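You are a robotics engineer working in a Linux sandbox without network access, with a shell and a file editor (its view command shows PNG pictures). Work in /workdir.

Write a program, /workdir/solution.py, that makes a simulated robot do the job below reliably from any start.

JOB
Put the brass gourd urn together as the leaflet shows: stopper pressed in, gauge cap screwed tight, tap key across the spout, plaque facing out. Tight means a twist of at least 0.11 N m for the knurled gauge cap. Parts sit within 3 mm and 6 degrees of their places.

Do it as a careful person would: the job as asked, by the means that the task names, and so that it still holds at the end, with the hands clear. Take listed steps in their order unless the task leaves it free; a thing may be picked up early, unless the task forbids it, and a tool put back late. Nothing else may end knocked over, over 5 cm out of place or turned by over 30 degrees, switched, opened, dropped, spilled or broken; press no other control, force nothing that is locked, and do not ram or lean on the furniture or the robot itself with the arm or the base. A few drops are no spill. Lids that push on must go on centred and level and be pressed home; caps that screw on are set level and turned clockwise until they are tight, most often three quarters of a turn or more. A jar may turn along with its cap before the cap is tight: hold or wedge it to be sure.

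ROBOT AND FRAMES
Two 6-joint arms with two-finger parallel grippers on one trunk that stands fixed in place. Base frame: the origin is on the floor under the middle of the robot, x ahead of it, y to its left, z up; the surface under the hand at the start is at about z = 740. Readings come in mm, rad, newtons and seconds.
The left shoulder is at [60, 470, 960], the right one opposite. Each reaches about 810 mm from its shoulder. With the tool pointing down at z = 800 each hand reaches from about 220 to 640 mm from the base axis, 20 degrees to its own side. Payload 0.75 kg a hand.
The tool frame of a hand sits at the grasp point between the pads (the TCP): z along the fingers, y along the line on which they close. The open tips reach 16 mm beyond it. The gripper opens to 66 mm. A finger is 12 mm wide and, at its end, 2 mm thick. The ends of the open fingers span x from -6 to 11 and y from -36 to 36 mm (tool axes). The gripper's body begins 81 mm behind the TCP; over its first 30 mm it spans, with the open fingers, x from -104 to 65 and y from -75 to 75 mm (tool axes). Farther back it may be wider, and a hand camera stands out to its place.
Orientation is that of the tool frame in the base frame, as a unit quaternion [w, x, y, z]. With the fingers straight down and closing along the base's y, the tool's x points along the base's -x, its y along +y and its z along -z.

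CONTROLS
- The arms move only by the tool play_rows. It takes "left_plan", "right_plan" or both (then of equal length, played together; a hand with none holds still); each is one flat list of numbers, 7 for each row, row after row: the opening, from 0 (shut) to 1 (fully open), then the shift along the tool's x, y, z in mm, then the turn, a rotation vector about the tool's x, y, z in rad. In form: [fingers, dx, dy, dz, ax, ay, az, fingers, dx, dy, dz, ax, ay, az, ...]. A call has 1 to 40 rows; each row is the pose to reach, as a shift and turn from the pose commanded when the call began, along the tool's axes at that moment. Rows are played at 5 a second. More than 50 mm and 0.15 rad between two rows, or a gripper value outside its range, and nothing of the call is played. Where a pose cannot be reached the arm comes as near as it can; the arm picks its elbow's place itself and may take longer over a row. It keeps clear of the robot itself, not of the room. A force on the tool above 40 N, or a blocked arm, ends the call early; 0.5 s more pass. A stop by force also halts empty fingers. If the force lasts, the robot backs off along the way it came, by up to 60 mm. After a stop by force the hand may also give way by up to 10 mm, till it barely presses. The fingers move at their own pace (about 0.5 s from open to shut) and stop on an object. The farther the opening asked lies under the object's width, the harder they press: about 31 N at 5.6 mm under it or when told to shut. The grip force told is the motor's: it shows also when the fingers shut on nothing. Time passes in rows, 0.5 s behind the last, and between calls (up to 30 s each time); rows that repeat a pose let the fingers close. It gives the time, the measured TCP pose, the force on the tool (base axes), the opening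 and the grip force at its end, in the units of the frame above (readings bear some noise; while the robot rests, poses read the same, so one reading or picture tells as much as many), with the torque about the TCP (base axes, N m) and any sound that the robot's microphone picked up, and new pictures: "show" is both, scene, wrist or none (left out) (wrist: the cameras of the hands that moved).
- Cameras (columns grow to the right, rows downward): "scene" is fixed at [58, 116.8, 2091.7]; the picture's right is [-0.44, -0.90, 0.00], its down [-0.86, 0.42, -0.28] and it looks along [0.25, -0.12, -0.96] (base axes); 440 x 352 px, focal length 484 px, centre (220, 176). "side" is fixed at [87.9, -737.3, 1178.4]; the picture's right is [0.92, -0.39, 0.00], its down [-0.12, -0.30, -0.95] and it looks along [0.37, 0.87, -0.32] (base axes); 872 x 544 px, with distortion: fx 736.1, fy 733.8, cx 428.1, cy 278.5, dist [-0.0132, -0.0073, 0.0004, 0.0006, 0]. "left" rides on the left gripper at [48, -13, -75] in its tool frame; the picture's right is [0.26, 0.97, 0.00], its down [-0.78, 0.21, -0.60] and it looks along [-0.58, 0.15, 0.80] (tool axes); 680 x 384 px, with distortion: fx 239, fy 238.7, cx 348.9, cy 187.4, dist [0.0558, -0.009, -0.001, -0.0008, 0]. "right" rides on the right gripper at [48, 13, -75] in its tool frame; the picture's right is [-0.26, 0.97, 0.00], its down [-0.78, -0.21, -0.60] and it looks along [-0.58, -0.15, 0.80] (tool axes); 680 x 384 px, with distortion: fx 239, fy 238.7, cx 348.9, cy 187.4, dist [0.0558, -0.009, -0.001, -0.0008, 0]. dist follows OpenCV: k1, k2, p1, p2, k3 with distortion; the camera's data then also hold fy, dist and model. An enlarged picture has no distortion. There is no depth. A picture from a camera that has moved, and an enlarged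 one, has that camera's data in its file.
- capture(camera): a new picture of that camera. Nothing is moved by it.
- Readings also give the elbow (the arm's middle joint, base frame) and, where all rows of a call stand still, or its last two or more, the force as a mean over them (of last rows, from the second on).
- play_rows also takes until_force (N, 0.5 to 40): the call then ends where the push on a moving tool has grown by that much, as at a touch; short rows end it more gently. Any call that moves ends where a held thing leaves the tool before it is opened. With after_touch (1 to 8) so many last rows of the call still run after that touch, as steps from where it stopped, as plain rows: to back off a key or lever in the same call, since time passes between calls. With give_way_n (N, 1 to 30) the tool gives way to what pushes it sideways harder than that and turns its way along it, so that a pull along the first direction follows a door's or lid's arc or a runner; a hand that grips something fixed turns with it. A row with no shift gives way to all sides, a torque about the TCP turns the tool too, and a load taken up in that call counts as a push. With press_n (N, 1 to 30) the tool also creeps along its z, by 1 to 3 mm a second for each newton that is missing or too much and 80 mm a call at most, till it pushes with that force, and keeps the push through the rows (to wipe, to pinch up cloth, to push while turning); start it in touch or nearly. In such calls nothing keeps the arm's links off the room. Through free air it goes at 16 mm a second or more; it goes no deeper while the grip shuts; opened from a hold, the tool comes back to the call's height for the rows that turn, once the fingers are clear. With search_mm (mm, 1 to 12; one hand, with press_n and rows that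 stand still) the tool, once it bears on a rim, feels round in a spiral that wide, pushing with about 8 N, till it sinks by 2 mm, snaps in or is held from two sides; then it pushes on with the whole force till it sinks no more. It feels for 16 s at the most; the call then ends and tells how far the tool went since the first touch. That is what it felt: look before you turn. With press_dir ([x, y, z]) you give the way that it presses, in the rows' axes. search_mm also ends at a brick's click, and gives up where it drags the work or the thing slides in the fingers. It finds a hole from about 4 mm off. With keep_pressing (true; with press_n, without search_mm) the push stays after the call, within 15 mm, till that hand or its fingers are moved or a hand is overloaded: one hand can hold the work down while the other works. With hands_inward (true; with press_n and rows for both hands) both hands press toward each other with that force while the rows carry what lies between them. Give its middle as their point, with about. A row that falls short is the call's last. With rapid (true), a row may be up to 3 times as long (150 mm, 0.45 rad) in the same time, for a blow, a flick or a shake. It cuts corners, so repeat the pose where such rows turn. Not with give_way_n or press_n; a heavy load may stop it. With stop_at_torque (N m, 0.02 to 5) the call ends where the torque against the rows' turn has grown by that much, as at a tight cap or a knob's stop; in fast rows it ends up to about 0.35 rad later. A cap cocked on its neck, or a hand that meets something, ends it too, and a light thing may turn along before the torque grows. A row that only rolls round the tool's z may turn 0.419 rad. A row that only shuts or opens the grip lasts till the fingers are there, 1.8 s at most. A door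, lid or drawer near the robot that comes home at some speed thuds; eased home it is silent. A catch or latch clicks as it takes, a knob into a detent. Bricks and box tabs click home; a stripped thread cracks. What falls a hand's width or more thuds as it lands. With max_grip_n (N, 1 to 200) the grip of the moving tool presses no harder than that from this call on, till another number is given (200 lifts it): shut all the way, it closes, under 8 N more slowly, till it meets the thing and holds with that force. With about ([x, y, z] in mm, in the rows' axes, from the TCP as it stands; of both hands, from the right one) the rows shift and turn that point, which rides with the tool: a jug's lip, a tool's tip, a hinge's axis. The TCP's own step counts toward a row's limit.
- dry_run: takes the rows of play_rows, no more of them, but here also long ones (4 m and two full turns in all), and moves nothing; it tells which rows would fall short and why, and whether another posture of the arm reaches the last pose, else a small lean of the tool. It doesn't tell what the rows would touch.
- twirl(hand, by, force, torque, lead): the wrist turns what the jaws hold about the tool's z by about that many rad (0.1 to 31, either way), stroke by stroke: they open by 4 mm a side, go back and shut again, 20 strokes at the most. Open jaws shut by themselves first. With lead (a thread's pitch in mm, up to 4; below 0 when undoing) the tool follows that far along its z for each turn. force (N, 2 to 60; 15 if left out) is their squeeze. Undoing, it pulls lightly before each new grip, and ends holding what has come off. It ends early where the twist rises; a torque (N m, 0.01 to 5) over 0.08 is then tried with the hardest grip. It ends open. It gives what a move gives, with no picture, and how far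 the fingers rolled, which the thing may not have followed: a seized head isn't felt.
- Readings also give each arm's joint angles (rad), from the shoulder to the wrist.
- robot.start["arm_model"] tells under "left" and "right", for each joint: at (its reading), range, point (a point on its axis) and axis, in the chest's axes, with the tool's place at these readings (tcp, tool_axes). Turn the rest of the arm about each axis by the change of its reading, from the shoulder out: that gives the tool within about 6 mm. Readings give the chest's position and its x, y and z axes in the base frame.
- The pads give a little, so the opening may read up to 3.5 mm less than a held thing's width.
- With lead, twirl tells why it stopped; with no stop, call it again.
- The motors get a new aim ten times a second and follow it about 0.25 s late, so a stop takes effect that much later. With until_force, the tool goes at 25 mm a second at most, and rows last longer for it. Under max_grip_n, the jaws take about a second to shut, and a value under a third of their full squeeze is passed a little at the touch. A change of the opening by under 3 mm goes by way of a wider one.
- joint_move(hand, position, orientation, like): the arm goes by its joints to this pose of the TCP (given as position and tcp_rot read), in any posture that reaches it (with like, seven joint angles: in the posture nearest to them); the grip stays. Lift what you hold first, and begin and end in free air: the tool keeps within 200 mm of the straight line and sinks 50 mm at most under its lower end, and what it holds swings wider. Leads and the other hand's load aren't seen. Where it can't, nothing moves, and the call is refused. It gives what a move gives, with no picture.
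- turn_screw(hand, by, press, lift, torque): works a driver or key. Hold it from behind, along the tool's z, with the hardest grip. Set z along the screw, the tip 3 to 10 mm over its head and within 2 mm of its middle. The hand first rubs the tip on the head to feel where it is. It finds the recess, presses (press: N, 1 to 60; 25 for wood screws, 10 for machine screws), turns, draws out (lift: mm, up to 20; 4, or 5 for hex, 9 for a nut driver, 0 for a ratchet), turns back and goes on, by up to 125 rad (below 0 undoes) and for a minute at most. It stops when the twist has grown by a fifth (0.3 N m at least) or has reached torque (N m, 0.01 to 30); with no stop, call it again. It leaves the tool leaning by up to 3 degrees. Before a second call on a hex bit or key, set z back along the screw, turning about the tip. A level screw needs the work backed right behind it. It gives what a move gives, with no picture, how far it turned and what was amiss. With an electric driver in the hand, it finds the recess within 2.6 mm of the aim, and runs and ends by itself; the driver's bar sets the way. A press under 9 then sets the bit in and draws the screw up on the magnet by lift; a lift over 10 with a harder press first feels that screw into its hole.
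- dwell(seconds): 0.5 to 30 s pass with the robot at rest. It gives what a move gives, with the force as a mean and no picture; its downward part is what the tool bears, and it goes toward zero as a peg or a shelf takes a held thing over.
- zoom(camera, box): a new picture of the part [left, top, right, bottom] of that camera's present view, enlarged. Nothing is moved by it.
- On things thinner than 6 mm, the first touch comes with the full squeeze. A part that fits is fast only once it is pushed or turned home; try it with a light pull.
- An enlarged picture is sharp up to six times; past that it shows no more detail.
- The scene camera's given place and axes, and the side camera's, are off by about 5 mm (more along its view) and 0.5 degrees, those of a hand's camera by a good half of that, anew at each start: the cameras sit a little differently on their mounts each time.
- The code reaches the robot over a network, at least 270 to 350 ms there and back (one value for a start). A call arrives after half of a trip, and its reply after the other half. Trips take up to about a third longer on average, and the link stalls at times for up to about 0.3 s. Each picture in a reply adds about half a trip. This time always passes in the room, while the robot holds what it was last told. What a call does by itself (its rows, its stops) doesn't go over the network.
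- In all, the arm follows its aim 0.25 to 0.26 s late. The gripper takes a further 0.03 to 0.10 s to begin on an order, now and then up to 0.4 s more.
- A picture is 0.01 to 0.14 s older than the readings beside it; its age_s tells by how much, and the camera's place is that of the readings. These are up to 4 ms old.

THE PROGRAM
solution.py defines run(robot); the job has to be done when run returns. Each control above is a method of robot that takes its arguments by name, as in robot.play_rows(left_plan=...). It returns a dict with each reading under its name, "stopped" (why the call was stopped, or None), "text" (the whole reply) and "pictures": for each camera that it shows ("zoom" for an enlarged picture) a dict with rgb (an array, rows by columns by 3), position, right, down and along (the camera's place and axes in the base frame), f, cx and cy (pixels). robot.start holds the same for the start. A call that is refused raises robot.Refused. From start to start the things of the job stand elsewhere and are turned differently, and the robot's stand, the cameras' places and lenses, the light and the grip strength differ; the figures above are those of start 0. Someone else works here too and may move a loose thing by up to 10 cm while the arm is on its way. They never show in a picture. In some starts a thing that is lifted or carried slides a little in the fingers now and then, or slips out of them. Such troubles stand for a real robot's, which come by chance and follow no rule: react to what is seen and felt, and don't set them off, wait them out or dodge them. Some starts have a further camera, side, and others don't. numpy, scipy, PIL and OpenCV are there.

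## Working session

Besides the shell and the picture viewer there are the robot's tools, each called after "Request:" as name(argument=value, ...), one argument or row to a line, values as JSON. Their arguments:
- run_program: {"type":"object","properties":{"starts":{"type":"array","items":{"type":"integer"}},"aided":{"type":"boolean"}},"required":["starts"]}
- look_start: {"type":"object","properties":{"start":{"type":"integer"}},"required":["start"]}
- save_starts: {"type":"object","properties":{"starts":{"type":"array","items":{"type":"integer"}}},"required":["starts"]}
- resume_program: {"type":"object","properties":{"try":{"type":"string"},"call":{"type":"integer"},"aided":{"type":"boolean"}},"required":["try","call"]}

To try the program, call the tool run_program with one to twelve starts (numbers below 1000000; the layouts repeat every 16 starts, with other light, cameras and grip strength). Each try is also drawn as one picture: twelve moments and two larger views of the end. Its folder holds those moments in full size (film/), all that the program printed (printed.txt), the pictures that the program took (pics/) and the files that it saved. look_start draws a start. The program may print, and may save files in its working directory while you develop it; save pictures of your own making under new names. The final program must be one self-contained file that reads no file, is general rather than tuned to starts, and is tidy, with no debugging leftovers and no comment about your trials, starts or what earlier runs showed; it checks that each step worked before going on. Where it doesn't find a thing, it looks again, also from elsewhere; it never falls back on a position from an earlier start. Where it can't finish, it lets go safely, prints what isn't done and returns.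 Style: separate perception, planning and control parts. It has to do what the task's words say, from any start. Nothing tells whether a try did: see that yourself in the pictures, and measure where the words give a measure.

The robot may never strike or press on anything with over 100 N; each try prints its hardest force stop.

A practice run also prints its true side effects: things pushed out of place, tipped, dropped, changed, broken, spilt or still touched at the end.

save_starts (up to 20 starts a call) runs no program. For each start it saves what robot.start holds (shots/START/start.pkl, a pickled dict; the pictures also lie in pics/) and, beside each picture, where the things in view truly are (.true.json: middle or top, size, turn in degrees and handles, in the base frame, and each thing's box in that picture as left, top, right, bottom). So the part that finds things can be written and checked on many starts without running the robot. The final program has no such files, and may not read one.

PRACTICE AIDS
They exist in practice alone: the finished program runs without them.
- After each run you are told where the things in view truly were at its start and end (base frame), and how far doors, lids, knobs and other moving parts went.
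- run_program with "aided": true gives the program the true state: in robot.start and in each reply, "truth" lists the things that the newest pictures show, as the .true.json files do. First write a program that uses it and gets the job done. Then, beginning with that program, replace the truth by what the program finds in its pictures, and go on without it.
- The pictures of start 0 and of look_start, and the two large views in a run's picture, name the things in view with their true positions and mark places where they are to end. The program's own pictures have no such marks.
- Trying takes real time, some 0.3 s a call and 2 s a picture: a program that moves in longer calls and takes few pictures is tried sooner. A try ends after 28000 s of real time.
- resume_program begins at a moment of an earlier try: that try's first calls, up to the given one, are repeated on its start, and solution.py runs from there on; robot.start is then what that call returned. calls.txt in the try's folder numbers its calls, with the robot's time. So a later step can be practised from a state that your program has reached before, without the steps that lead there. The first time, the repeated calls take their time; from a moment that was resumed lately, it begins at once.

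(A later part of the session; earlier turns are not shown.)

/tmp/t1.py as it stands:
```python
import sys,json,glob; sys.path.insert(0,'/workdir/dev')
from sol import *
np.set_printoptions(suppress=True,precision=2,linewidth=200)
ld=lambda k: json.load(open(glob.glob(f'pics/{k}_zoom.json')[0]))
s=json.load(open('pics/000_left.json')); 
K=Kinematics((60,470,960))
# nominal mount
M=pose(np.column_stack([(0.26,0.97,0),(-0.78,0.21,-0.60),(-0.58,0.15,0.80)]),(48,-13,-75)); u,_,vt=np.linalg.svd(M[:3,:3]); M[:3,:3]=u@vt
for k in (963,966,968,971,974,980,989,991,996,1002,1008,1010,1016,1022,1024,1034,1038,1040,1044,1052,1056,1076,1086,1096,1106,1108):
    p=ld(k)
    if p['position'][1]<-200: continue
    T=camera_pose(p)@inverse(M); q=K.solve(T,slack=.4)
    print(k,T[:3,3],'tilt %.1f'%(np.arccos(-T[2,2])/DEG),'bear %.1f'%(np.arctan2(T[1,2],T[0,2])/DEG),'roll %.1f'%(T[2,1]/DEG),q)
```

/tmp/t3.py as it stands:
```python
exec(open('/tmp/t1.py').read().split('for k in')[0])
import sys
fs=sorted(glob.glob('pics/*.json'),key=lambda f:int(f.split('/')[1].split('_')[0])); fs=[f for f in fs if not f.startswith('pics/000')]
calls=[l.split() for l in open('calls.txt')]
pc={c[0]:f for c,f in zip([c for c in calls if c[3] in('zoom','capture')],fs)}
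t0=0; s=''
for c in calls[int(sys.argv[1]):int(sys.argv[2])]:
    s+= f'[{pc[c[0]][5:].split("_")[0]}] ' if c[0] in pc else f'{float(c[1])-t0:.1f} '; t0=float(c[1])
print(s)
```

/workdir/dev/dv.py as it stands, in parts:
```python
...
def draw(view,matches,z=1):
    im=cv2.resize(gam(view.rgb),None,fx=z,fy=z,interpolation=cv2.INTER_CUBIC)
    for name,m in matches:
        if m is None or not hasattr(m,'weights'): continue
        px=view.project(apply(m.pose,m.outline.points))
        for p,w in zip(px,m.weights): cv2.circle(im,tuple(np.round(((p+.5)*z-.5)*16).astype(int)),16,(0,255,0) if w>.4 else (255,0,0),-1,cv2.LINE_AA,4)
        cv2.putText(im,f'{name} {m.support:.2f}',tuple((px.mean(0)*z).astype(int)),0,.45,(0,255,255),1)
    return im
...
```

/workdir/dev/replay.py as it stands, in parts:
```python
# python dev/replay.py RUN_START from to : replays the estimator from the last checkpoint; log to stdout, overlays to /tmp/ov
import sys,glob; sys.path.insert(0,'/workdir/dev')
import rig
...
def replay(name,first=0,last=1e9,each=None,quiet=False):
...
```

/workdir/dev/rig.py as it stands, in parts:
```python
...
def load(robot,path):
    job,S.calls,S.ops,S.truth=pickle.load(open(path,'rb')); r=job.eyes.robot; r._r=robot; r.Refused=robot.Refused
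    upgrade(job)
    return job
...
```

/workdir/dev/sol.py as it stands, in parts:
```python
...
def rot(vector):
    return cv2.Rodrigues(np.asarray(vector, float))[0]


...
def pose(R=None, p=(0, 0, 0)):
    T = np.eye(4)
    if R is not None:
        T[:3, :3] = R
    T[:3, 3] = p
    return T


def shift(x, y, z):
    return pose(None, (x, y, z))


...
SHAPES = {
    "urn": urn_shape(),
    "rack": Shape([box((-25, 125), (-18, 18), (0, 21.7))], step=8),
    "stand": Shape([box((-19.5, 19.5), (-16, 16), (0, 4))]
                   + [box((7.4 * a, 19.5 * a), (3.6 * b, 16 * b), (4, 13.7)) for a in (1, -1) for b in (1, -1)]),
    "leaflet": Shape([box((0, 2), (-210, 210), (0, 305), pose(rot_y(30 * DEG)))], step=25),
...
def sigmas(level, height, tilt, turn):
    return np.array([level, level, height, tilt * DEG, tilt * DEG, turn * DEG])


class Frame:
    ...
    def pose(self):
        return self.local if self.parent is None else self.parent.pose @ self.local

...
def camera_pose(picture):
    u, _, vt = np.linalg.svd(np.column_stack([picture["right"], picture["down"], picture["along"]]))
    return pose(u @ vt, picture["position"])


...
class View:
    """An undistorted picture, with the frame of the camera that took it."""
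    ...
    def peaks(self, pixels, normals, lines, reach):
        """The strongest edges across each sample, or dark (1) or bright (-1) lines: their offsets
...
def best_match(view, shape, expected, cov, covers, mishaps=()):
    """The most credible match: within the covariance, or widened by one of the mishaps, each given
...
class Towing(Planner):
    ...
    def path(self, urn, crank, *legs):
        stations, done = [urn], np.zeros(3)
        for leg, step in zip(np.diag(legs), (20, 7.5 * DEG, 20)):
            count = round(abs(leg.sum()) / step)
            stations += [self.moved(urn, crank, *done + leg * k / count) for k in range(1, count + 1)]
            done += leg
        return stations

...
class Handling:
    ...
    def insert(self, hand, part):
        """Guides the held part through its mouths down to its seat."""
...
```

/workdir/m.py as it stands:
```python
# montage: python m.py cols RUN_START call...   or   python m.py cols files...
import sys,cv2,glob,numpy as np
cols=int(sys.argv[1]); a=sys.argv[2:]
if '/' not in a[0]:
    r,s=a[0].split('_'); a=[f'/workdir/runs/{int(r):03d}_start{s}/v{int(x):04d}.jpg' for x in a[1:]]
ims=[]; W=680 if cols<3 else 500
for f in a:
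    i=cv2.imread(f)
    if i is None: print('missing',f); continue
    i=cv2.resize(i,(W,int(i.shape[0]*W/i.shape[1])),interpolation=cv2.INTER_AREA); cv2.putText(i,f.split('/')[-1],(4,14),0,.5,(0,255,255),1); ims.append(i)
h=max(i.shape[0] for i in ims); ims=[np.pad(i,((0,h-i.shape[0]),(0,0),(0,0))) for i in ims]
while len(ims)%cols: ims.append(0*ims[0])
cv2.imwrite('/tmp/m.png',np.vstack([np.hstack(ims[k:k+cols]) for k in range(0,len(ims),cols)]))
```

View /workdir/runs/055_start321/film.png

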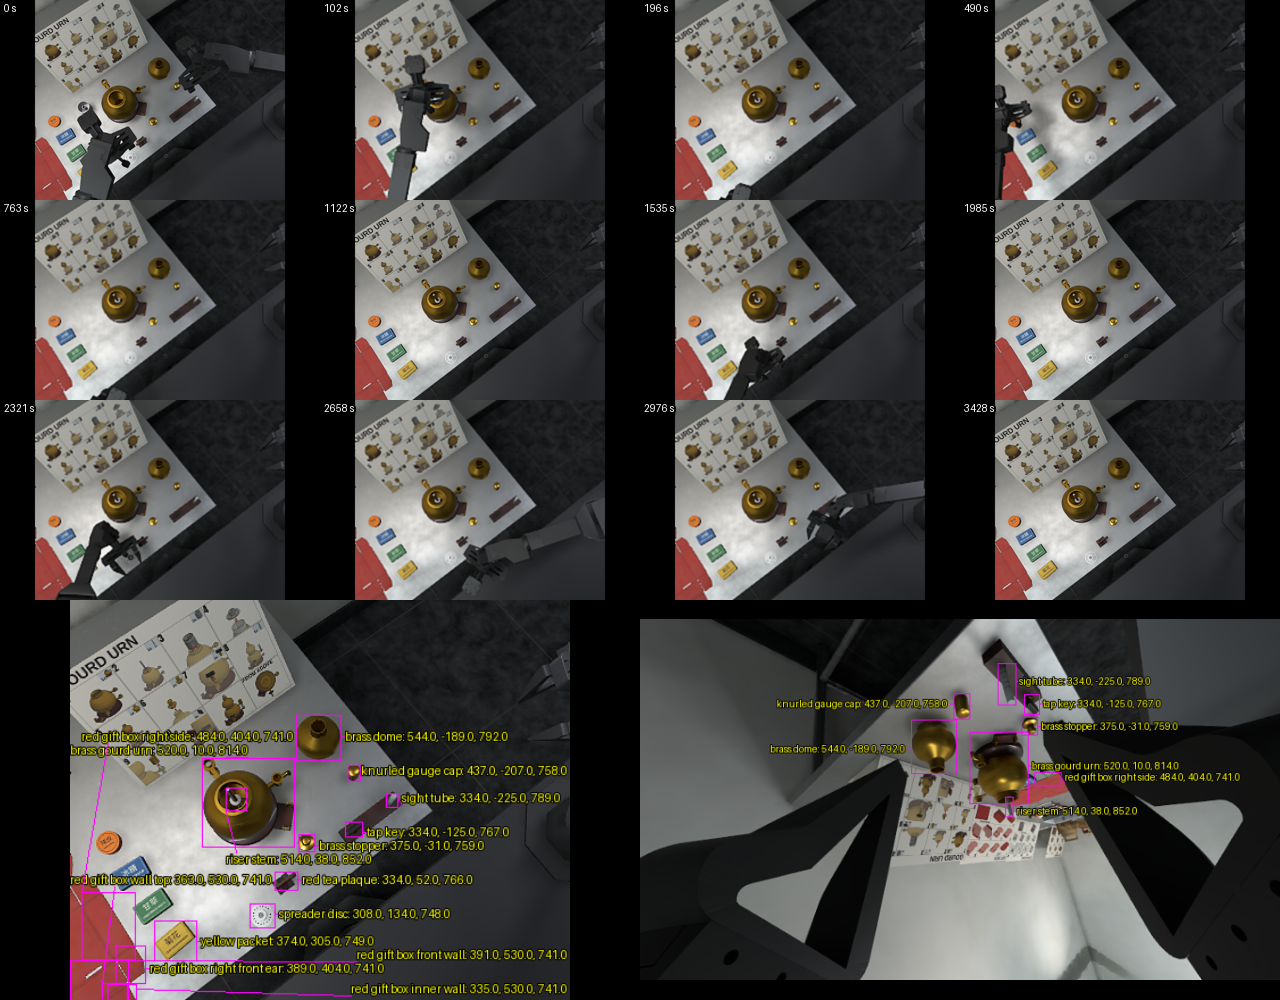

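```bash
cd /workdir/runs/055_start321; grep -n dwell calls.txt | awk 'NR%2==1{print $1,$2}' | paste -s -d' '; python /tmp/t3.py 85 330
```

```text
111:111 171.7 442:442 1058.1 484:484 1110.2 657:657 1535.2 766:766 1769.2 807:807 1818.3 885:885 1973.6 1031:1031 2324.4 1121:1121 2504.9 1198:1198 2674.3 1347:1347 3035.2 1457:1457 3259.9 1463:1463 3270.8 1465:1465 3273.6 1467:1467 3276.5 1469:1469 3279.3 1471:1471 3282.2 1473:1473 3285.1 1475:1475 3287.9 1477:1477 3290.8
137.4 1.2 1.2 1.4 1.4 [111] [112] 2.2 2.8 [116] [117] 2.3 3.3 [121] [122] 1.9 [124] 2.3 [127] 1.6 1.6 1.8 [131] [132] 3.5 1.4 1.7 1.4 4.5 1.0 [141] [142] [143] [144] [145] [146] [147] [148] [149] [150] [151] [152] [153] [154] [155] 9.1 [158] 5.4 1.0 6.3 [163] 7.1 1.0 3.2 [168] 6.5 [170] 5.2 [173] [174] 4.9 1.0 5.3 [179] [180] 6.0 1.0 5.2 [185] [186] 3.4 [188] 5.7 1.0 5.0 [193] 7.0 1.0 3.2 [197] 4.6 [200] 6.4 [202] 7.1 1.0 5.4 [207] 7.8 1.0 3.2 [211] 6.0 [214] 5.0 [216] 5.1 [218] 7.1 1.0 5.0 [223] 3.0 [225] 7.7 1.0 3.0 [230] 5.0 [232] 6.1 [234] 7.4 1.0 5.8 [239] 8.4 1.0 3.3 [243] 6.0 [246] 5.0 [248] 6.1 1.0 5.0 [252] 5.7 [255] 4.1 [257] 6.7 1.0 4.7 [261] 5.2 [263] 3.7 [266] 4.5 [268] 5.4 [270] 7.6 [272] 6.0 [275] 5.7 [277] 4.4 [279] 5.4 [281] 5.3 [283] 6.1 1.0 4.0 [288] 7.3 1.0 4.4 [292] 4.9 [294] 7.7 1.0 4.8 [299] 3.1 [301] 6.7 1.0 4.4 [305] 7.2 1.0 5.2 [310] 6.4 1.0 3.4 [314] 4.0 [316] 6.6 [318] 2.4 [321] 6.3 [323] 6.1 [325] 4.7 [327] 5.9 1.0 4.8 [331] 5.6 [334] 4.1 [336] 3.7 [338] 7.3 1.0 5.8 [342] 6.7 1.0 4.6 [347] 5.6 1.1 3.0 [351] 4.0 [353] 6.4 [355] 5.0 [357] 6.7 [359] 7.9 1.0 6.4 [364] 8.4 1.0 3.4 [368] 6.1 [370] 5.0 [372] 4.1 [374] 3.2 [377] 4.8 [379] 7.4 
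```

```bash
cd /workdir; sed -n 104,114p runs/055_start321/calls.txt; P=runs/055_start321/pics; python m.py 3 $(for n in 127 131 132 141 158 163 168 170 173 ; do ls $P/${n}_*.png; done); cd runs/055_start321;  python /tmp/t3.py 405 490
```

```text
104 160.8 s zoom
105 162.4 s play_rows
106 164.0 s play_rows
107 165.8 s play_rows
108 166.1 s zoom
109 166.8 s zoom
110 170.3 s play_rows
111 171.7 s dwell
112 173.4 s play_rows
113 174.8 s dwell
114 179.3 s play_rows
986.6 [461] 5.1 1.0 4.5 [465] 5.3 1.0 4.6 [470] 5.5 1.0 3.4 [474] 4.1 1.0 4.6 [478] 7.2 [480] [481] 2.6 [483] [484] [485] 1.6 1.2 2.8 [489] [490] [491] 2.0 1.2 1.2 1.8 1.8 1.4 1.4 2.0 2.0 5.6 1.0 [504] [505] [506] [507] [508] [509] [510] [511] [512] [513] [514] [515] [516] [517] [518] 6.4 [520] [521] 1.9 1.6 [524] 2.1 1.2 [527] 1.9 1.4 1.2 [531] 2.0 1.2 2.8 [535] 1.5 1.2 1.8 1.8 1.4 1.4 2.0 2.0 5.2 1.0 [546] 
```

View /tmp/m.png

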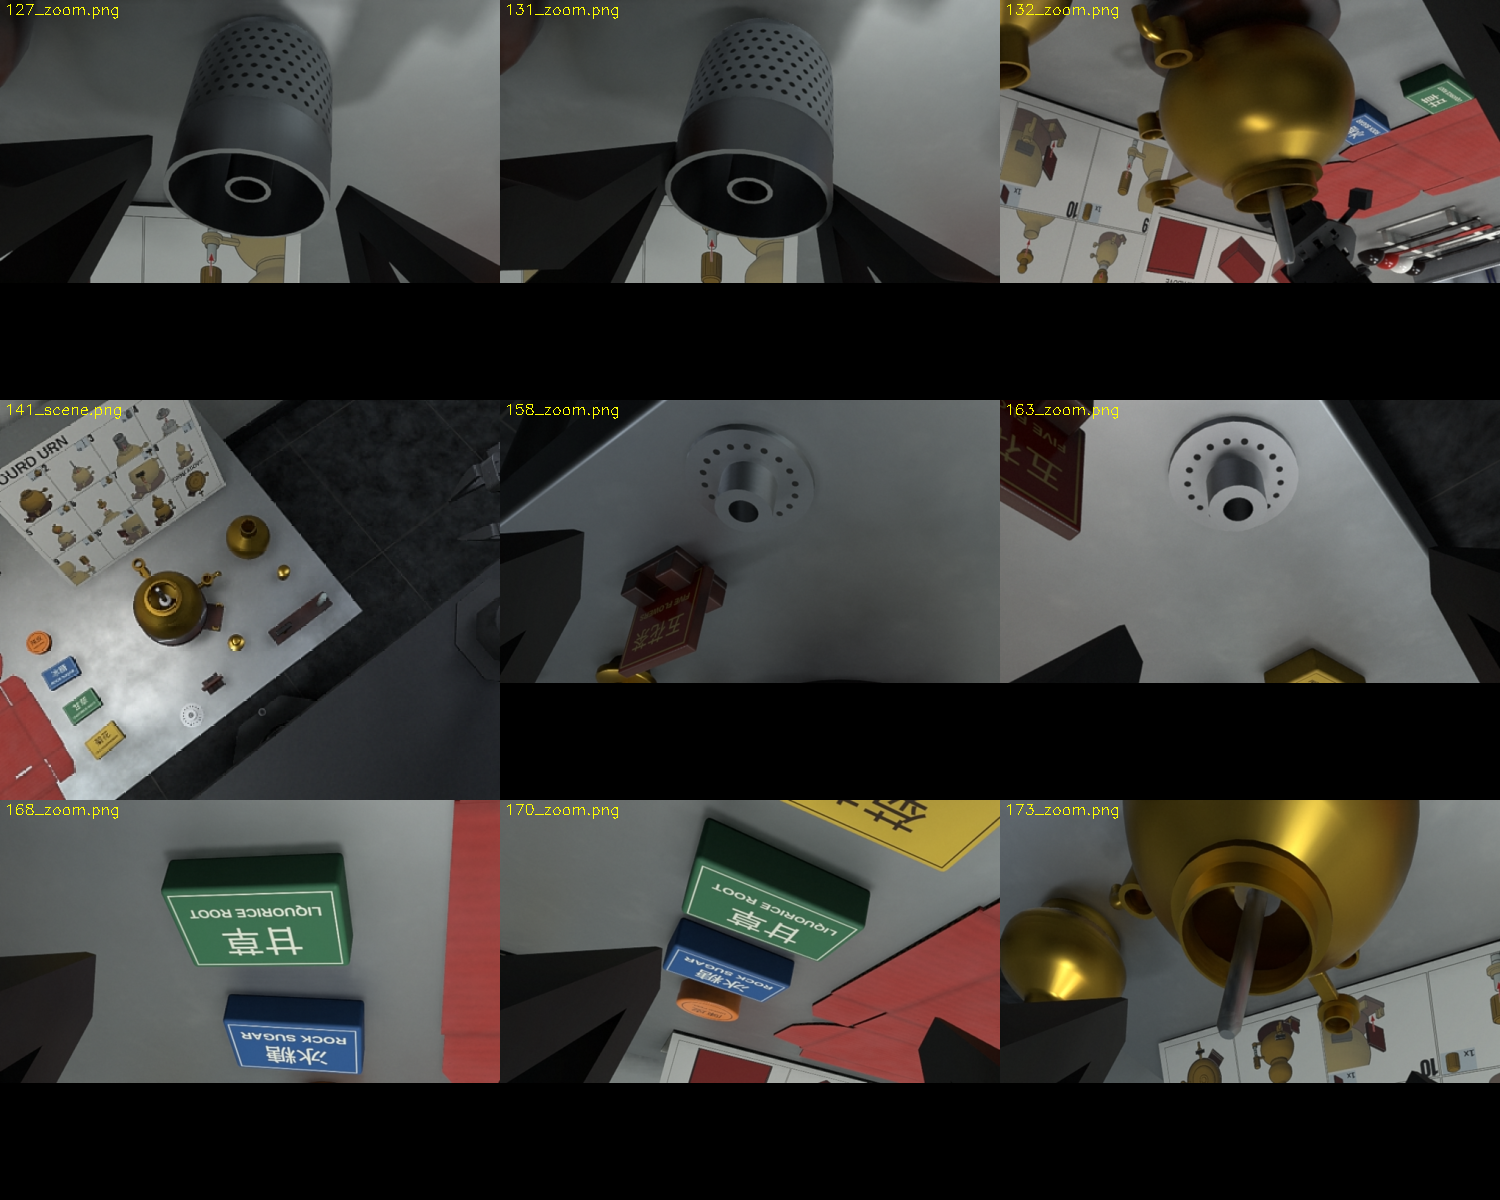

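```bash
cd /workdir; P=runs/055_start321/pics; cd runs/055_start321;  python /tmp/t3.py 625 660;  python /tmp/t3.py 735 770; python /tmp/t3.py 790 810; python /tmp/t3.py 860 888; cd ../..; python m.py 3 $(for n in 465 470 474 478 480 489 520 531 535 ; do ls $P/${n}_*.png; done)
```

```text
1479.9 [688] 6.4 1.0 3.0 [692] 3.7 1.0 5.4 [696] 6.6 1.0 4.5 [700] [701] 2.1 1.4 [704] 1.9 1.2 [707] 1.7 1.2 1.2 1.2 [712] 1.9 3.0 [715] [716] [717] 1.7 1.4 2.0 4.3 
1711.9 [801] 6.0 1.0 3.4 [805] 4.1 1.0 5.8 [809] 6.9 1.0 4.5 [813] [814] [815] 2.2 1.6 [818] 2.1 1.4 [821] 2.2 1.2 1.1 1.2 [826] 2.0 1.2 2.8 1.4 1.4 2.0 2.1 5.6 
1797.1 1.8 [857] 1.9 1.2 [860] 1.9 1.2 [863] 1.7 1.2 1.2 2.6 [868] 2.1 1.8 1.4 1.4 2.0 2.0 
1933.7 [927] 6.6 1.0 2.8 [931] 6.4 [933] [934] 1.9 1.4 [937] 1.9 1.2 [940] 1.7 1.2 [943] 1.7 2.8 [946] 1.8 1.8 1.7 1.4 1.4 2.0 2.0 
```

View /tmp/m.png

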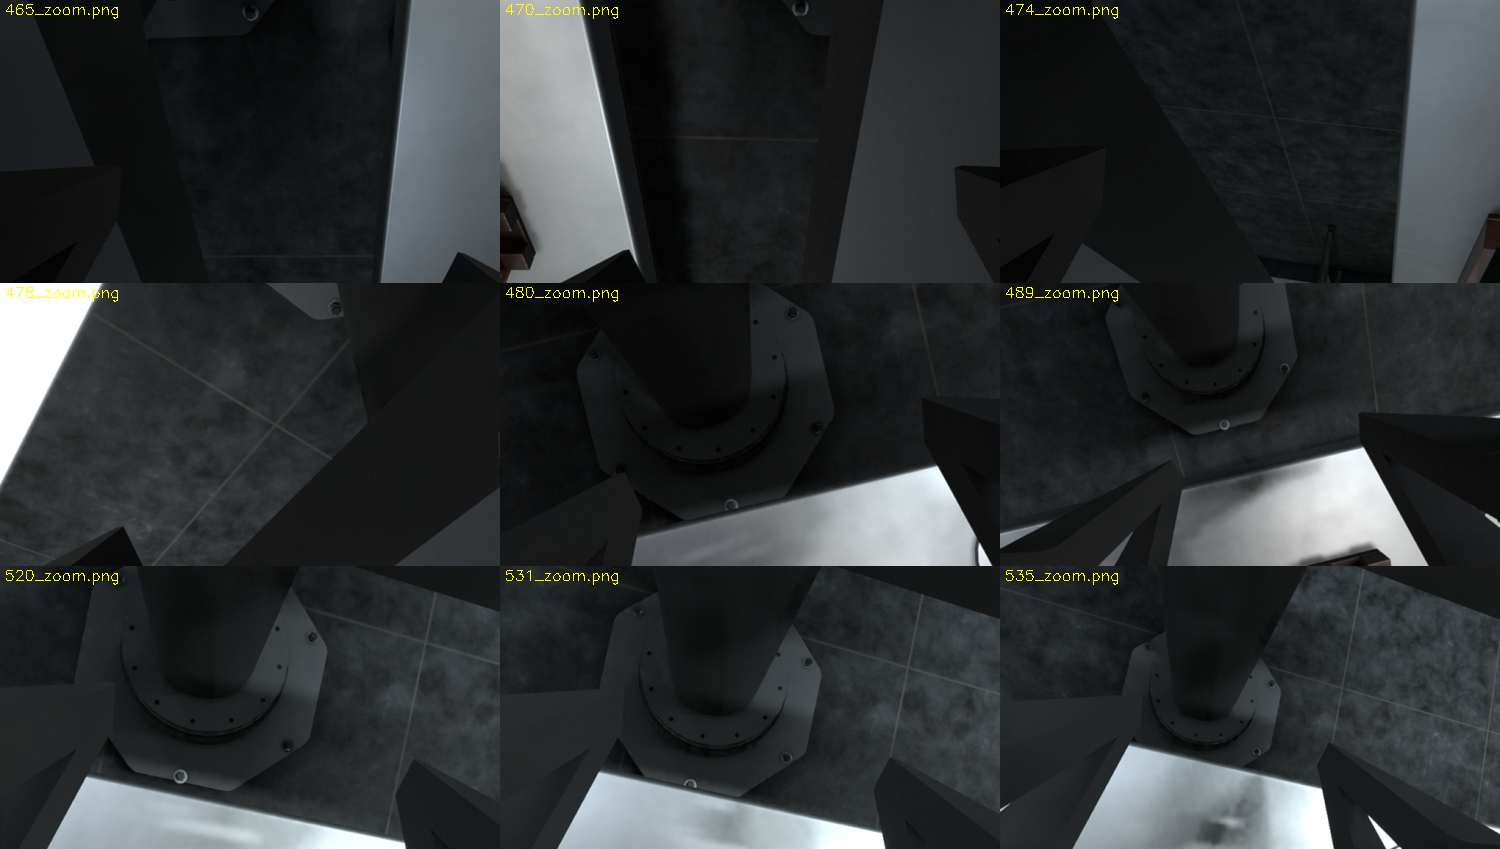

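```bash
cd /workdir; sed -n 40,150p src/e_vision.py; cat dev/dv.py | head -40; grep -l "identify" runs/0[45]*/log.txt | while read f; do echo $f $(grep -c " identify" $f); done | paste -s
```

```text
    @cached_property
    def tints(self):
        """Masks of what has this or that kind of colour, judged against the table's grey."""
        rgb = cv2.GaussianBlur(self.rgb, (0, 0), 1.2).astype(np.float32) + 4
        few = rgb[::6, ::6].reshape(-1, 3)
        saturation = np.ptp(few, axis=1) / few.max(1)
        few = few[saturation <= max(0.25, np.percentile(saturation, 2))]
        grey = np.median(few[few.sum(1) >= np.percentile(few.sum(1), 70)], 0)
        red, green, blue = cv2.split(rgb / grey.astype(np.float32))
        high, low = np.maximum(red, np.maximum(green, blue)), np.minimum(red, np.minimum(green, blue))
        colourful = (low < 0.62 * high) & (high > 0.3)
        brass = (blue < 0.62 * green) & (green > 0.6 * red) & (green < 1.05 * red)
        reddish = (red > 0.97 * high) & (green < 0.66 * np.maximum(red, 1)) & ~brass
        return {"brass": brass, "reddish": reddish, "dark": green < 0.6, "colourful": colourful, "plain": ~colourful}

    def share(self, tint, points):
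        """How many of the points (camera's axes) show that tint, from 0 to 1."""
        pixels = self.project(points)
        pixels = pixels[self.inside(pixels)].astype(int)
        return self.tints[tint][pixels[:, 1], pixels[:, 0]].mean() if len(pixels) else 0.0

    @cached_property
    def gaps(self):
        """For each of some directions: how far each pixel lies from an edge that runs that way."""
        smooth = cv2.GaussianBlur(self.lab, (0, 0), 0.8)
        gx, gy = cv2.Sobel(smooth, -1, 1, 0, scale=1 / 8), cv2.Sobel(smooth, -1, 0, 1, scale=1 / 8)
        xx, xy, yy = (cv2.transform(a * b, np.ones((1, 3))) for a, b in ((gx, gx), (gx, gy), (gy, gy)))
        angle, strength = 0.5 * np.arctan2(2 * xy, xx - yy), np.sqrt(xx + yy)
        floor = 100 * max(0.5, 2.5 * np.median(strength[::4, ::4]))
        edges = cv2.Canny(*((100 * strength * f(angle)).astype(np.int16) for f in (np.cos, np.sin)),
                          floor, 1.8 * floor, L2gradient=True) > 0
        gaps = []
        for k in range(BINS):
            others = np.ones(edges.shape, np.uint8)
            others[edges] = np.abs(wrap(angle[edges] - k * np.pi / BINS, np.pi)) > 21 * DEG
            gaps.append(np.minimum(4 * cv2.distanceTransform(others, cv2.DIST_L2, 3), 255).astype(np.uint8))
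        return gaps

    def closeness(self, tolerance):
        """Per direction and pixel: how much nearer an edge is than is usual round there."""
        level = round(3 * np.log2(tolerance))
        if level not in self.maps:
            width = 2 ** (level / 3)
            table = np.round(127 * np.exp(-0.5 * (np.arange(256) / 4 / width) ** 2)).astype(np.uint8)
            near = [cv2.LUT(gap, table) for gap in self.gaps]
            usual = [cv2.blur(n, (int(10 * width) + 15,) * 2) for n in near]
            self.maps = {level: np.array([n.astype(np.int8) - (0.7 * u).astype(np.int8) for n, u in zip(near, usual)])}
            self.maps[level][:, [0, -1]] = self.maps[level][:, :, [0, -1]] = 0
        return self.maps[level]

    def rate(self, columns, rows, normals, tolerance):
        """Rates placings of an outline: one line of columns and rows for each."""
        width, height = self.size
        bins = np.round(np.arctan2(normals[:, 1], normals[:, 0]) * BINS / np.pi).astype(np.int32) % BINS
        cell = np.clip(rows + 0.5, 0, height - 1).astype(np.int32) + bins * np.int32(height)
        cell = cell * np.int32(width) + np.clip(columns + 0.5, 0, width - 1).astype(np.int32)
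        return self.closeness(tolerance).ravel()[cell].mean(1, dtype=np.float32) / 127

    def peaks(self, pixels, normals, lines, reach):
        """The strongest edges across each sample, or dark (1) or bright (-1) lines: their offsets
        and how much each is to be trusted."""
        steps = np.arange(-reach - 2, reach + 3.0)
        across = pixels[:, None] + steps[:, None] * normals[:, None]
        tangent = (normals @ [[0, 1], [-1, 0]])[:, None]
        profile = sum(self.sample(self.lab, across + k * tangent) for k in range(-2, 3)) / 5
        slope = np.linalg.norm(profile[:, 2:] - profile[:, :-2], axis=2) / 2
        light = profile @ np.array([1, -1, 0], np.float32)
        dip = cv2.GaussianBlur(light, (13, 1), 3, borderType=cv2.BORDER_REPLICATE) - light
        slope = np.where(lines[:, None], lines[:, None] * dip[:, 1:-1], slope)
        before, here, after = slope[:, :-2], slope[:, 1:-1], slope[:, 2:]
        strength = np.where((here > before) & (here >= after), here, 0)
        offset = steps[2:-2] + 0.5 * (before - after) / np.minimum(before - 2 * here + after, -1e-6)
        best = np.argsort(-strength, 1)[:, :4]
        offset, strength = np.take_along_axis(offset, best, 1), np.take_along_axis(strength, best, 1)
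        return offset, np.clip((strength - 0.4) / 1.6, 0, 1) ** 0.7 * (strength / (strength[:, :1] + 1e-6)) ** 0.3


def uncovered(points, covers):
    """Which points (camera's axes) are not behind one of the covers, given as (shape, pose)."""
    free, ways = np.ones(len(points), bool), unit(points)
    for shape, T in covers:
        centre = apply(T, shape.centre)
        near = np.flatnonzero(free & (centre @ centre - (ways @ centre) ** 2 < shape.radius ** 2))
        if len(near):
            back = inverse(T)
            free[near] = first_hits(shape.solids, back[:3, 3], apply(back, points[near]))[0] > 0.998
    return free


class Outline:
    """The edges that a view should show of a shape at the pose T (camera's axes)."""

    def __init__(self, view, shape, T, covers=(), samples=400):
        eye = inverse(T)[:3, 3]
        scale = max(apply(T, shape.centre)[2], 50) / view.focal
        step = np.clip(15 * shape.radius / samples, 4 * scale, 12 * scale + 1500 / samples)
        found = []
        for solid in shape.solids:
            where, kinds = solid.pick(eye, step)
            found.append((solid.place(*where), *solid.directions(*where), kinds))
        points, tangents, outward, kinds = map(np.concatenate, zip(*found))
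        seen, rim = apply(T, points), kinds == RIM
        keep = np.flatnonzero((seen[:, 2] > 25) & view.inside(view.project(seen)) & shape.shows(points, rim))
        keep = keep[first_hits(shape.solids, eye, points[keep] + 0.25 * outward[keep])[0] > 0.9995]
        keep = keep[uncovered(apply(T, points[keep] + 0.25 * outward[keep]), covers)]
        self.points, self.seen, self.count = points[keep], seen[keep], len(keep)
        self.pixels, self.lines = view.project(self.seen), 1 * (kinds[keep] == DARK_LINE) - (kinds[keep] == BRIGHT_LINE)
        self.length, self.extent = self.count * step, self.count * step / scale
        self.worth = 1 / (1 + EDGE_RUN / step * (EDGE_ERROR / scale / 1.2) ** 2)
        slant = self.seen[:, :2, None] / self.seen[:, 2:, None]
        lens = np.concatenate([np.tile(np.eye(2), (self.count, 1, 1)), -slant], 2)
# dev helpers: overlays and truth comparison
import sol
from sol import *
from show import *
def truth_poses(tr):
    W={}
    for t in tr or []:
        k=t['name'].split()[-1]
        if k in SHAPES and 'foot_top_z' in t and 'gift' not in t['name']:
            W[k]=pose(rot_z(t['yaw']*DEG),[*t['centre'][:2],t['foot_top_z'][0]])
            if k=='urn': W[k]=W[k]@shift(-6.5,28.5,0)
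    return W
def draw(view,matches,z=1):
    im=cv2.resize(gam(view.rgb),None,fx=z,fy=z,interpolation=cv2.INTER_CUBIC)
    for name,m in matches:
        if m is None or not hasattr(m,'weights'): continue
        px=view.project(apply(m.pose,m.outline.points))
        for p,w in zip(px,m.weights): cv2.circle(im,tuple(np.round(((p+.5)*z-.5)*16).astype(int)),16,(0,255,0) if w>.4 else (255,0,0),-1,cv2.LINE_AA,4)
        cv2.putText(im,f'{name} {m.support:.2f}',tuple((px.mean(0)*z).astype(int)),0,.45,(0,255,255),1)
    return im
LOG=[]
_bm=sol.best_match
def bm(view,shape,*a):
    m=_bm(view,shape,*a); n=[k for k,v in {**SHAPES,'plaque':LETTERED_PLAQUE if shape is LETTERED_PLAQUE else SHAPES['plaque']}.items() if v is shape]; LOG.append((view,n[0] if n else type(shape).__name__,m)); return m
sol.best_match=bm
runs/042_start28/log.txt 2	runs/043_start34/log.txt 3	runs/043_start35/log.txt 10	runs/043_start39/log.txt 1	runs/043_start42/log.txt 3	runs/043_start45/log.txt 22	runs/043_start47/log.txt 6	runs/043_start53/log.txt 2	runs/043_start56/log.txt 3	runs/046_start218/log.txt 3	runs/047_start216/log.txt 1	runs/048_start216/log.txt 4	runs/049_start216/log.txt 6	runs/052_start216/log.txt 1	runs/054_start223/log.txt 2
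```

```bash
cd /workdir; cat > /tmp/h7.py <<'EOF'
import sys; sys.path.insert(0,'/workdir/dev')
from replay import *
import collections
def chance(view,m):
    o=m.outline; w=[]
    for away in (-14,-9,9,14):
        offsets,trust=view.peaks(o.pixels+away*o.normals,o.normals,o.lines,4)
        w.append((trust*np.exp(-.5*(offsets/.9)**2)).max(1).mean())
    return np.mean(w)
if sys.argv[1]=='false':
    P='/workdir/runs/055_start321/pics/'
    rng=np.random.default_rng(0)
    for n in (465,470,474,478,480,489,520,531,535,688,692,696,700,801,805,809,813,927,931,933):
        f=glob.glob(f'{P}{n}_*.png')[0]; meta=json.load(open(f[:-4]+'.json')); pic=dict(meta,rgb=cv2.imread(f)[...,::-1].copy())
        v=View(pic,None); best=[]
        for k in range(8):
            a=rng.normal(size=3); T=pose(rot(a),(rng.normal()*12,rng.normal()*8,190))@shift(*-SHAPES['basket'].centre)
            m=best_match(v,SHAPES['basket'],T,np.diag(sigmas(3,3,5,4)**2),[])
            if m: best.append((m.support,chance(v,m)))
        print(n,int(v.focal),' '.join(f'{s:.2f}/{c:.2f}' for s,c in sorted(best)[-4:]))
else:
    D=collections.defaultdict(list); bm=sol.best_match
    def g(view,shape,*a):
        m=bm(view,shape,*a); n=[k for k,v in SHAPES.items() if v is shape]
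        if m and n and m.support>.5: D[n[0],'top' if view.size[0]>1000 else 'hand'].append((m.support,chance(view,m)))
        return m
    sol.best_match=g
    for spec in sys.argv[1:]:
        n,a,b=spec.split(':'); replay(n,int(a),int(b),quiet=True)
    for k,v in sorted(D.items()):
        v=np.array(v); print(k,len(v),'support',np.percentile(v[:,0],[5,50]).round(2).tolist(),'chance',np.percentile(v[:,1],[50,95,100]).round(2).tolist(),'diff',np.percentile(v[:,0]-v[:,1],[0,5,50]).round(2).tolist())
EOF
python /tmp/h7.py false > /tmp/h7a.txt 2>&1 & python /tmp/h7.py 54_223:0:470 2>&1 | tail -32; wait; cat /tmp/h7a.txt
```

```text
('basket', 'hand') 45 support [0.57, 0.74] chance [0.14, 0.22, 0.27] diff [0.26, 0.42, 0.58]
('basket', 'top') 1 support [0.79, 0.79] chance [0.16, 0.16, 0.16] diff [0.63, 0.63, 0.63]
('cap', 'top') 2 support [0.51, 0.52] chance [0.16, 0.17, 0.18] diff [0.36, 0.36, 0.36]
('disc', 'hand') 18 support [0.57, 0.68] chance [0.09, 0.19, 0.19] diff [0.42, 0.45, 0.61]
('disc', 'top') 3 support [0.57, 0.83] chance [0.24, 0.24, 0.24] diff [0.37, 0.39, 0.58]
('dome', 'hand') 85 support [0.66, 0.74] chance [0.09, 0.15, 0.19] diff [0.48, 0.56, 0.65]
('dome', 'top') 1 support [0.81, 0.81] chance [0.12, 0.12, 0.12] diff [0.69, 0.69, 0.69]
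('key', 'hand') 24 support [0.65, 0.83] chance [0.09, 0.12, 0.12] diff [0.54, 0.58, 0.72]
('leaflet', 'top') 6 support [0.57, 0.81] chance [0.12, 0.15, 0.15] diff [0.47, 0.49, 0.68]
('plaque', 'hand') 1 support [0.88, 0.88] chance [0.14, 0.14, 0.14] diff [0.74, 0.74, 0.74]
('rack', 'hand') 26 support [0.7, 0.89] chance [0.06, 0.16, 0.18] diff [0.56, 0.63, 0.79]
('rack', 'top') 3 support [0.88, 0.88] chance [0.09, 0.09, 0.09] diff [0.8, 0.8, 0.8]
('stand', 'hand') 1 support [0.53, 0.53] chance [0.1, 0.1, 0.1] diff [0.42, 0.42, 0.42]
('stand', 'top') 1 support [0.72, 0.72] chance [0.13, 0.13, 0.13] diff [0.59, 0.59, 0.59]
('stem', 'hand') 32 support [0.62, 0.77] chance [0.09, 0.18, 0.23] diff [0.49, 0.52, 0.68]
('stem', 'top') 1 support [0.84, 0.84] chance [0.19, 0.19, 0.19] diff [0.65, 0.65, 0.65]
('stopper', 'hand') 18 support [0.63, 0.71] chance [0.13, 0.22, 0.24] diff [0.5, 0.51, 0.58]
('stopper', 'top') 5 support [0.66, 0.75] chance [0.22, 0.25, 0.26] diff [0.38, 0.41, 0.54]
('tube', 'hand') 25 support [0.68, 0.81] chance [0.05, 0.09, 0.11] diff [0.6, 0.61, 0.76]
('tube', 'top') 3 support [0.73, 0.73] chance [0.06, 0.06, 0.06] diff [0.66, 0.66, 0.66]
('urn', 'hand') 107 support [0.55, 0.65] chance [0.13, 0.17, 0.26] diff [0.39, 0.42, 0.51]
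('urn', 'top') 3 support [0.66, 0.73] chance [0.18, 0.18, 0.18] diff [0.48, 0.49, 0.55]
465 701 0.20/0.05 0.20/0.05 0.46/0.03 0.55/0.02
470 696 0.03/0.02 0.04/0.02 0.06/0.03 0.07/0.03
474 818 0.14/0.04 0.21/0.04 0.23/0.05 0.40/0.01
478 802 0.15/0.05 0.18/0.04 0.34/0.05 0.38/0.02
480 637 0.10/0.07 0.11/0.03 0.13/0.06 0.19/0.08
489 399 0.12/0.05 0.15/0.08 0.15/0.03 0.15/0.06
520 623 0.13/0.04 0.18/0.06 0.21/0.06 0.36/0.02
531 554 0.15/0.05 0.15/0.05 0.17/0.07 0.21/0.12
535 389 0.19/0.06 0.21/0.06 0.25/0.09 0.26/0.07
688 698 0.06/0.02 0.06/0.02 0.06/0.02 0.12/0.02
692 825 0.13/0.05 0.16/0.04 0.39/0.05 0.73/0.02
696 810 0.10/0.02 0.10/0.04 0.12/0.05 0.32/0.11
700 613 0.13/0.04 0.14/0.03 0.22/0.02 0.25/0.07
801 948 0.12/0.01 0.17/0.01 0.17/0.02 0.43/0.02
805 701 0.05/0.01 0.05/0.01 0.05/0.01 0.08/0.02
809 684 0.07/0.02 0.07/0.04 0.07/0.02 0.11/0.01
813 618 0.13/0.06 0.14/0.04 0.18/0.08 0.20/0.05
927 693 0.05/0.01 0.08/0.01 0.08/0.03 0.12/0.03
931 931 0.08/0.05 0.09/0.03 0.12/0.02 0.32/0.02
933 614 0.15/0.07 0.16/0.06 0.22/0.06 0.26/0.07
```

```bash
cd /workdir; cat > /tmp/h8.py <<'EOF'
import sys; sys.path.insert(0,'/workdir/dev')
from replay import *
P='/workdir/runs/055_start321/pics/'
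rng=np.random.default_rng(0)
for n in (465,470,474,478,480,489,520,531,535,688,692):
    f=glob.glob(f'{P}{n}_*.png')[0]; meta=json.load(open(f[:-4]+'.json')); pic=dict(meta,rgb=cv2.imread(f)[...,::-1].copy())
    v=View(pic,None); best=[]
    for k in range(8):
        a=rng.normal(size=3); T=pose(rot(a),(rng.normal()*12,rng.normal()*8,190))@shift(*-SHAPES['basket'].centre)
        m=best_match(v,SHAPES['basket'],T,np.diag(sigmas(3,3,5,4)**2),[])
        if m: best.append(m)
    m=max(best,key=lambda m:m.support)
    if n in(465,474,692): cv2.imwrite(f'/tmp/f{n}.png',dv.draw(v,[('b',m)])[...,::-1]); print(n,m.support,m.outline.count,m.outline.length,m.pose[:3,3])
for n in (465,470,474,478,480,520,692,696,700):
    f=glob.glob(f'{P}{n}_*.json')[0]; meta=json.load(open(f)); T=camera_pose(meta); d=T[:3,:3]@[(340-meta['cx'])/meta['f'],(192-meta['cy'])/meta['f'],1]
    print(n,'centre ray at z=765:',T[:3,3]+d*(765-T[2,3])/d[2])
EOF
python /tmp/h8.py; P=runs/055_start321/pics; python m.py 3 /tmp/f465.png /tmp/f474.png /tmp/f692.png $(for n in 481 483 484 485 490 491 ; do ls $P/${n}_*.png; done)
```

```text
465 0.5482163269676543 85 116.60612271233404 [ -3.    2.8 163. ]
474 0.39962635074687214 59 80.93836752973775 [ -8.5 -14.2 185.9]
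692 0.7348086482339907 42 57.61714298727094 [ 17.2  14.6 166.1]
465 centre ray at z=765: [202.5   4.8 765. ]
470 centre ray at z=765: [206.3 -10.8 765. ]
474 centre ray at z=765: [212.3  -3.1 765. ]
478 centre ray at z=765: [213.4  -5.4 765. ]
480 centre ray at z=765: [242.2  32.8 765. ]
520 centre ray at z=765: [228.4  32.8 765. ]
692 centre ray at z=765: [215.9  86.6 765. ]
696 centre ray at z=765: [217.9  90.4 765. ]
700 centre ray at z=765: [239.3 121.7 765. ]
```

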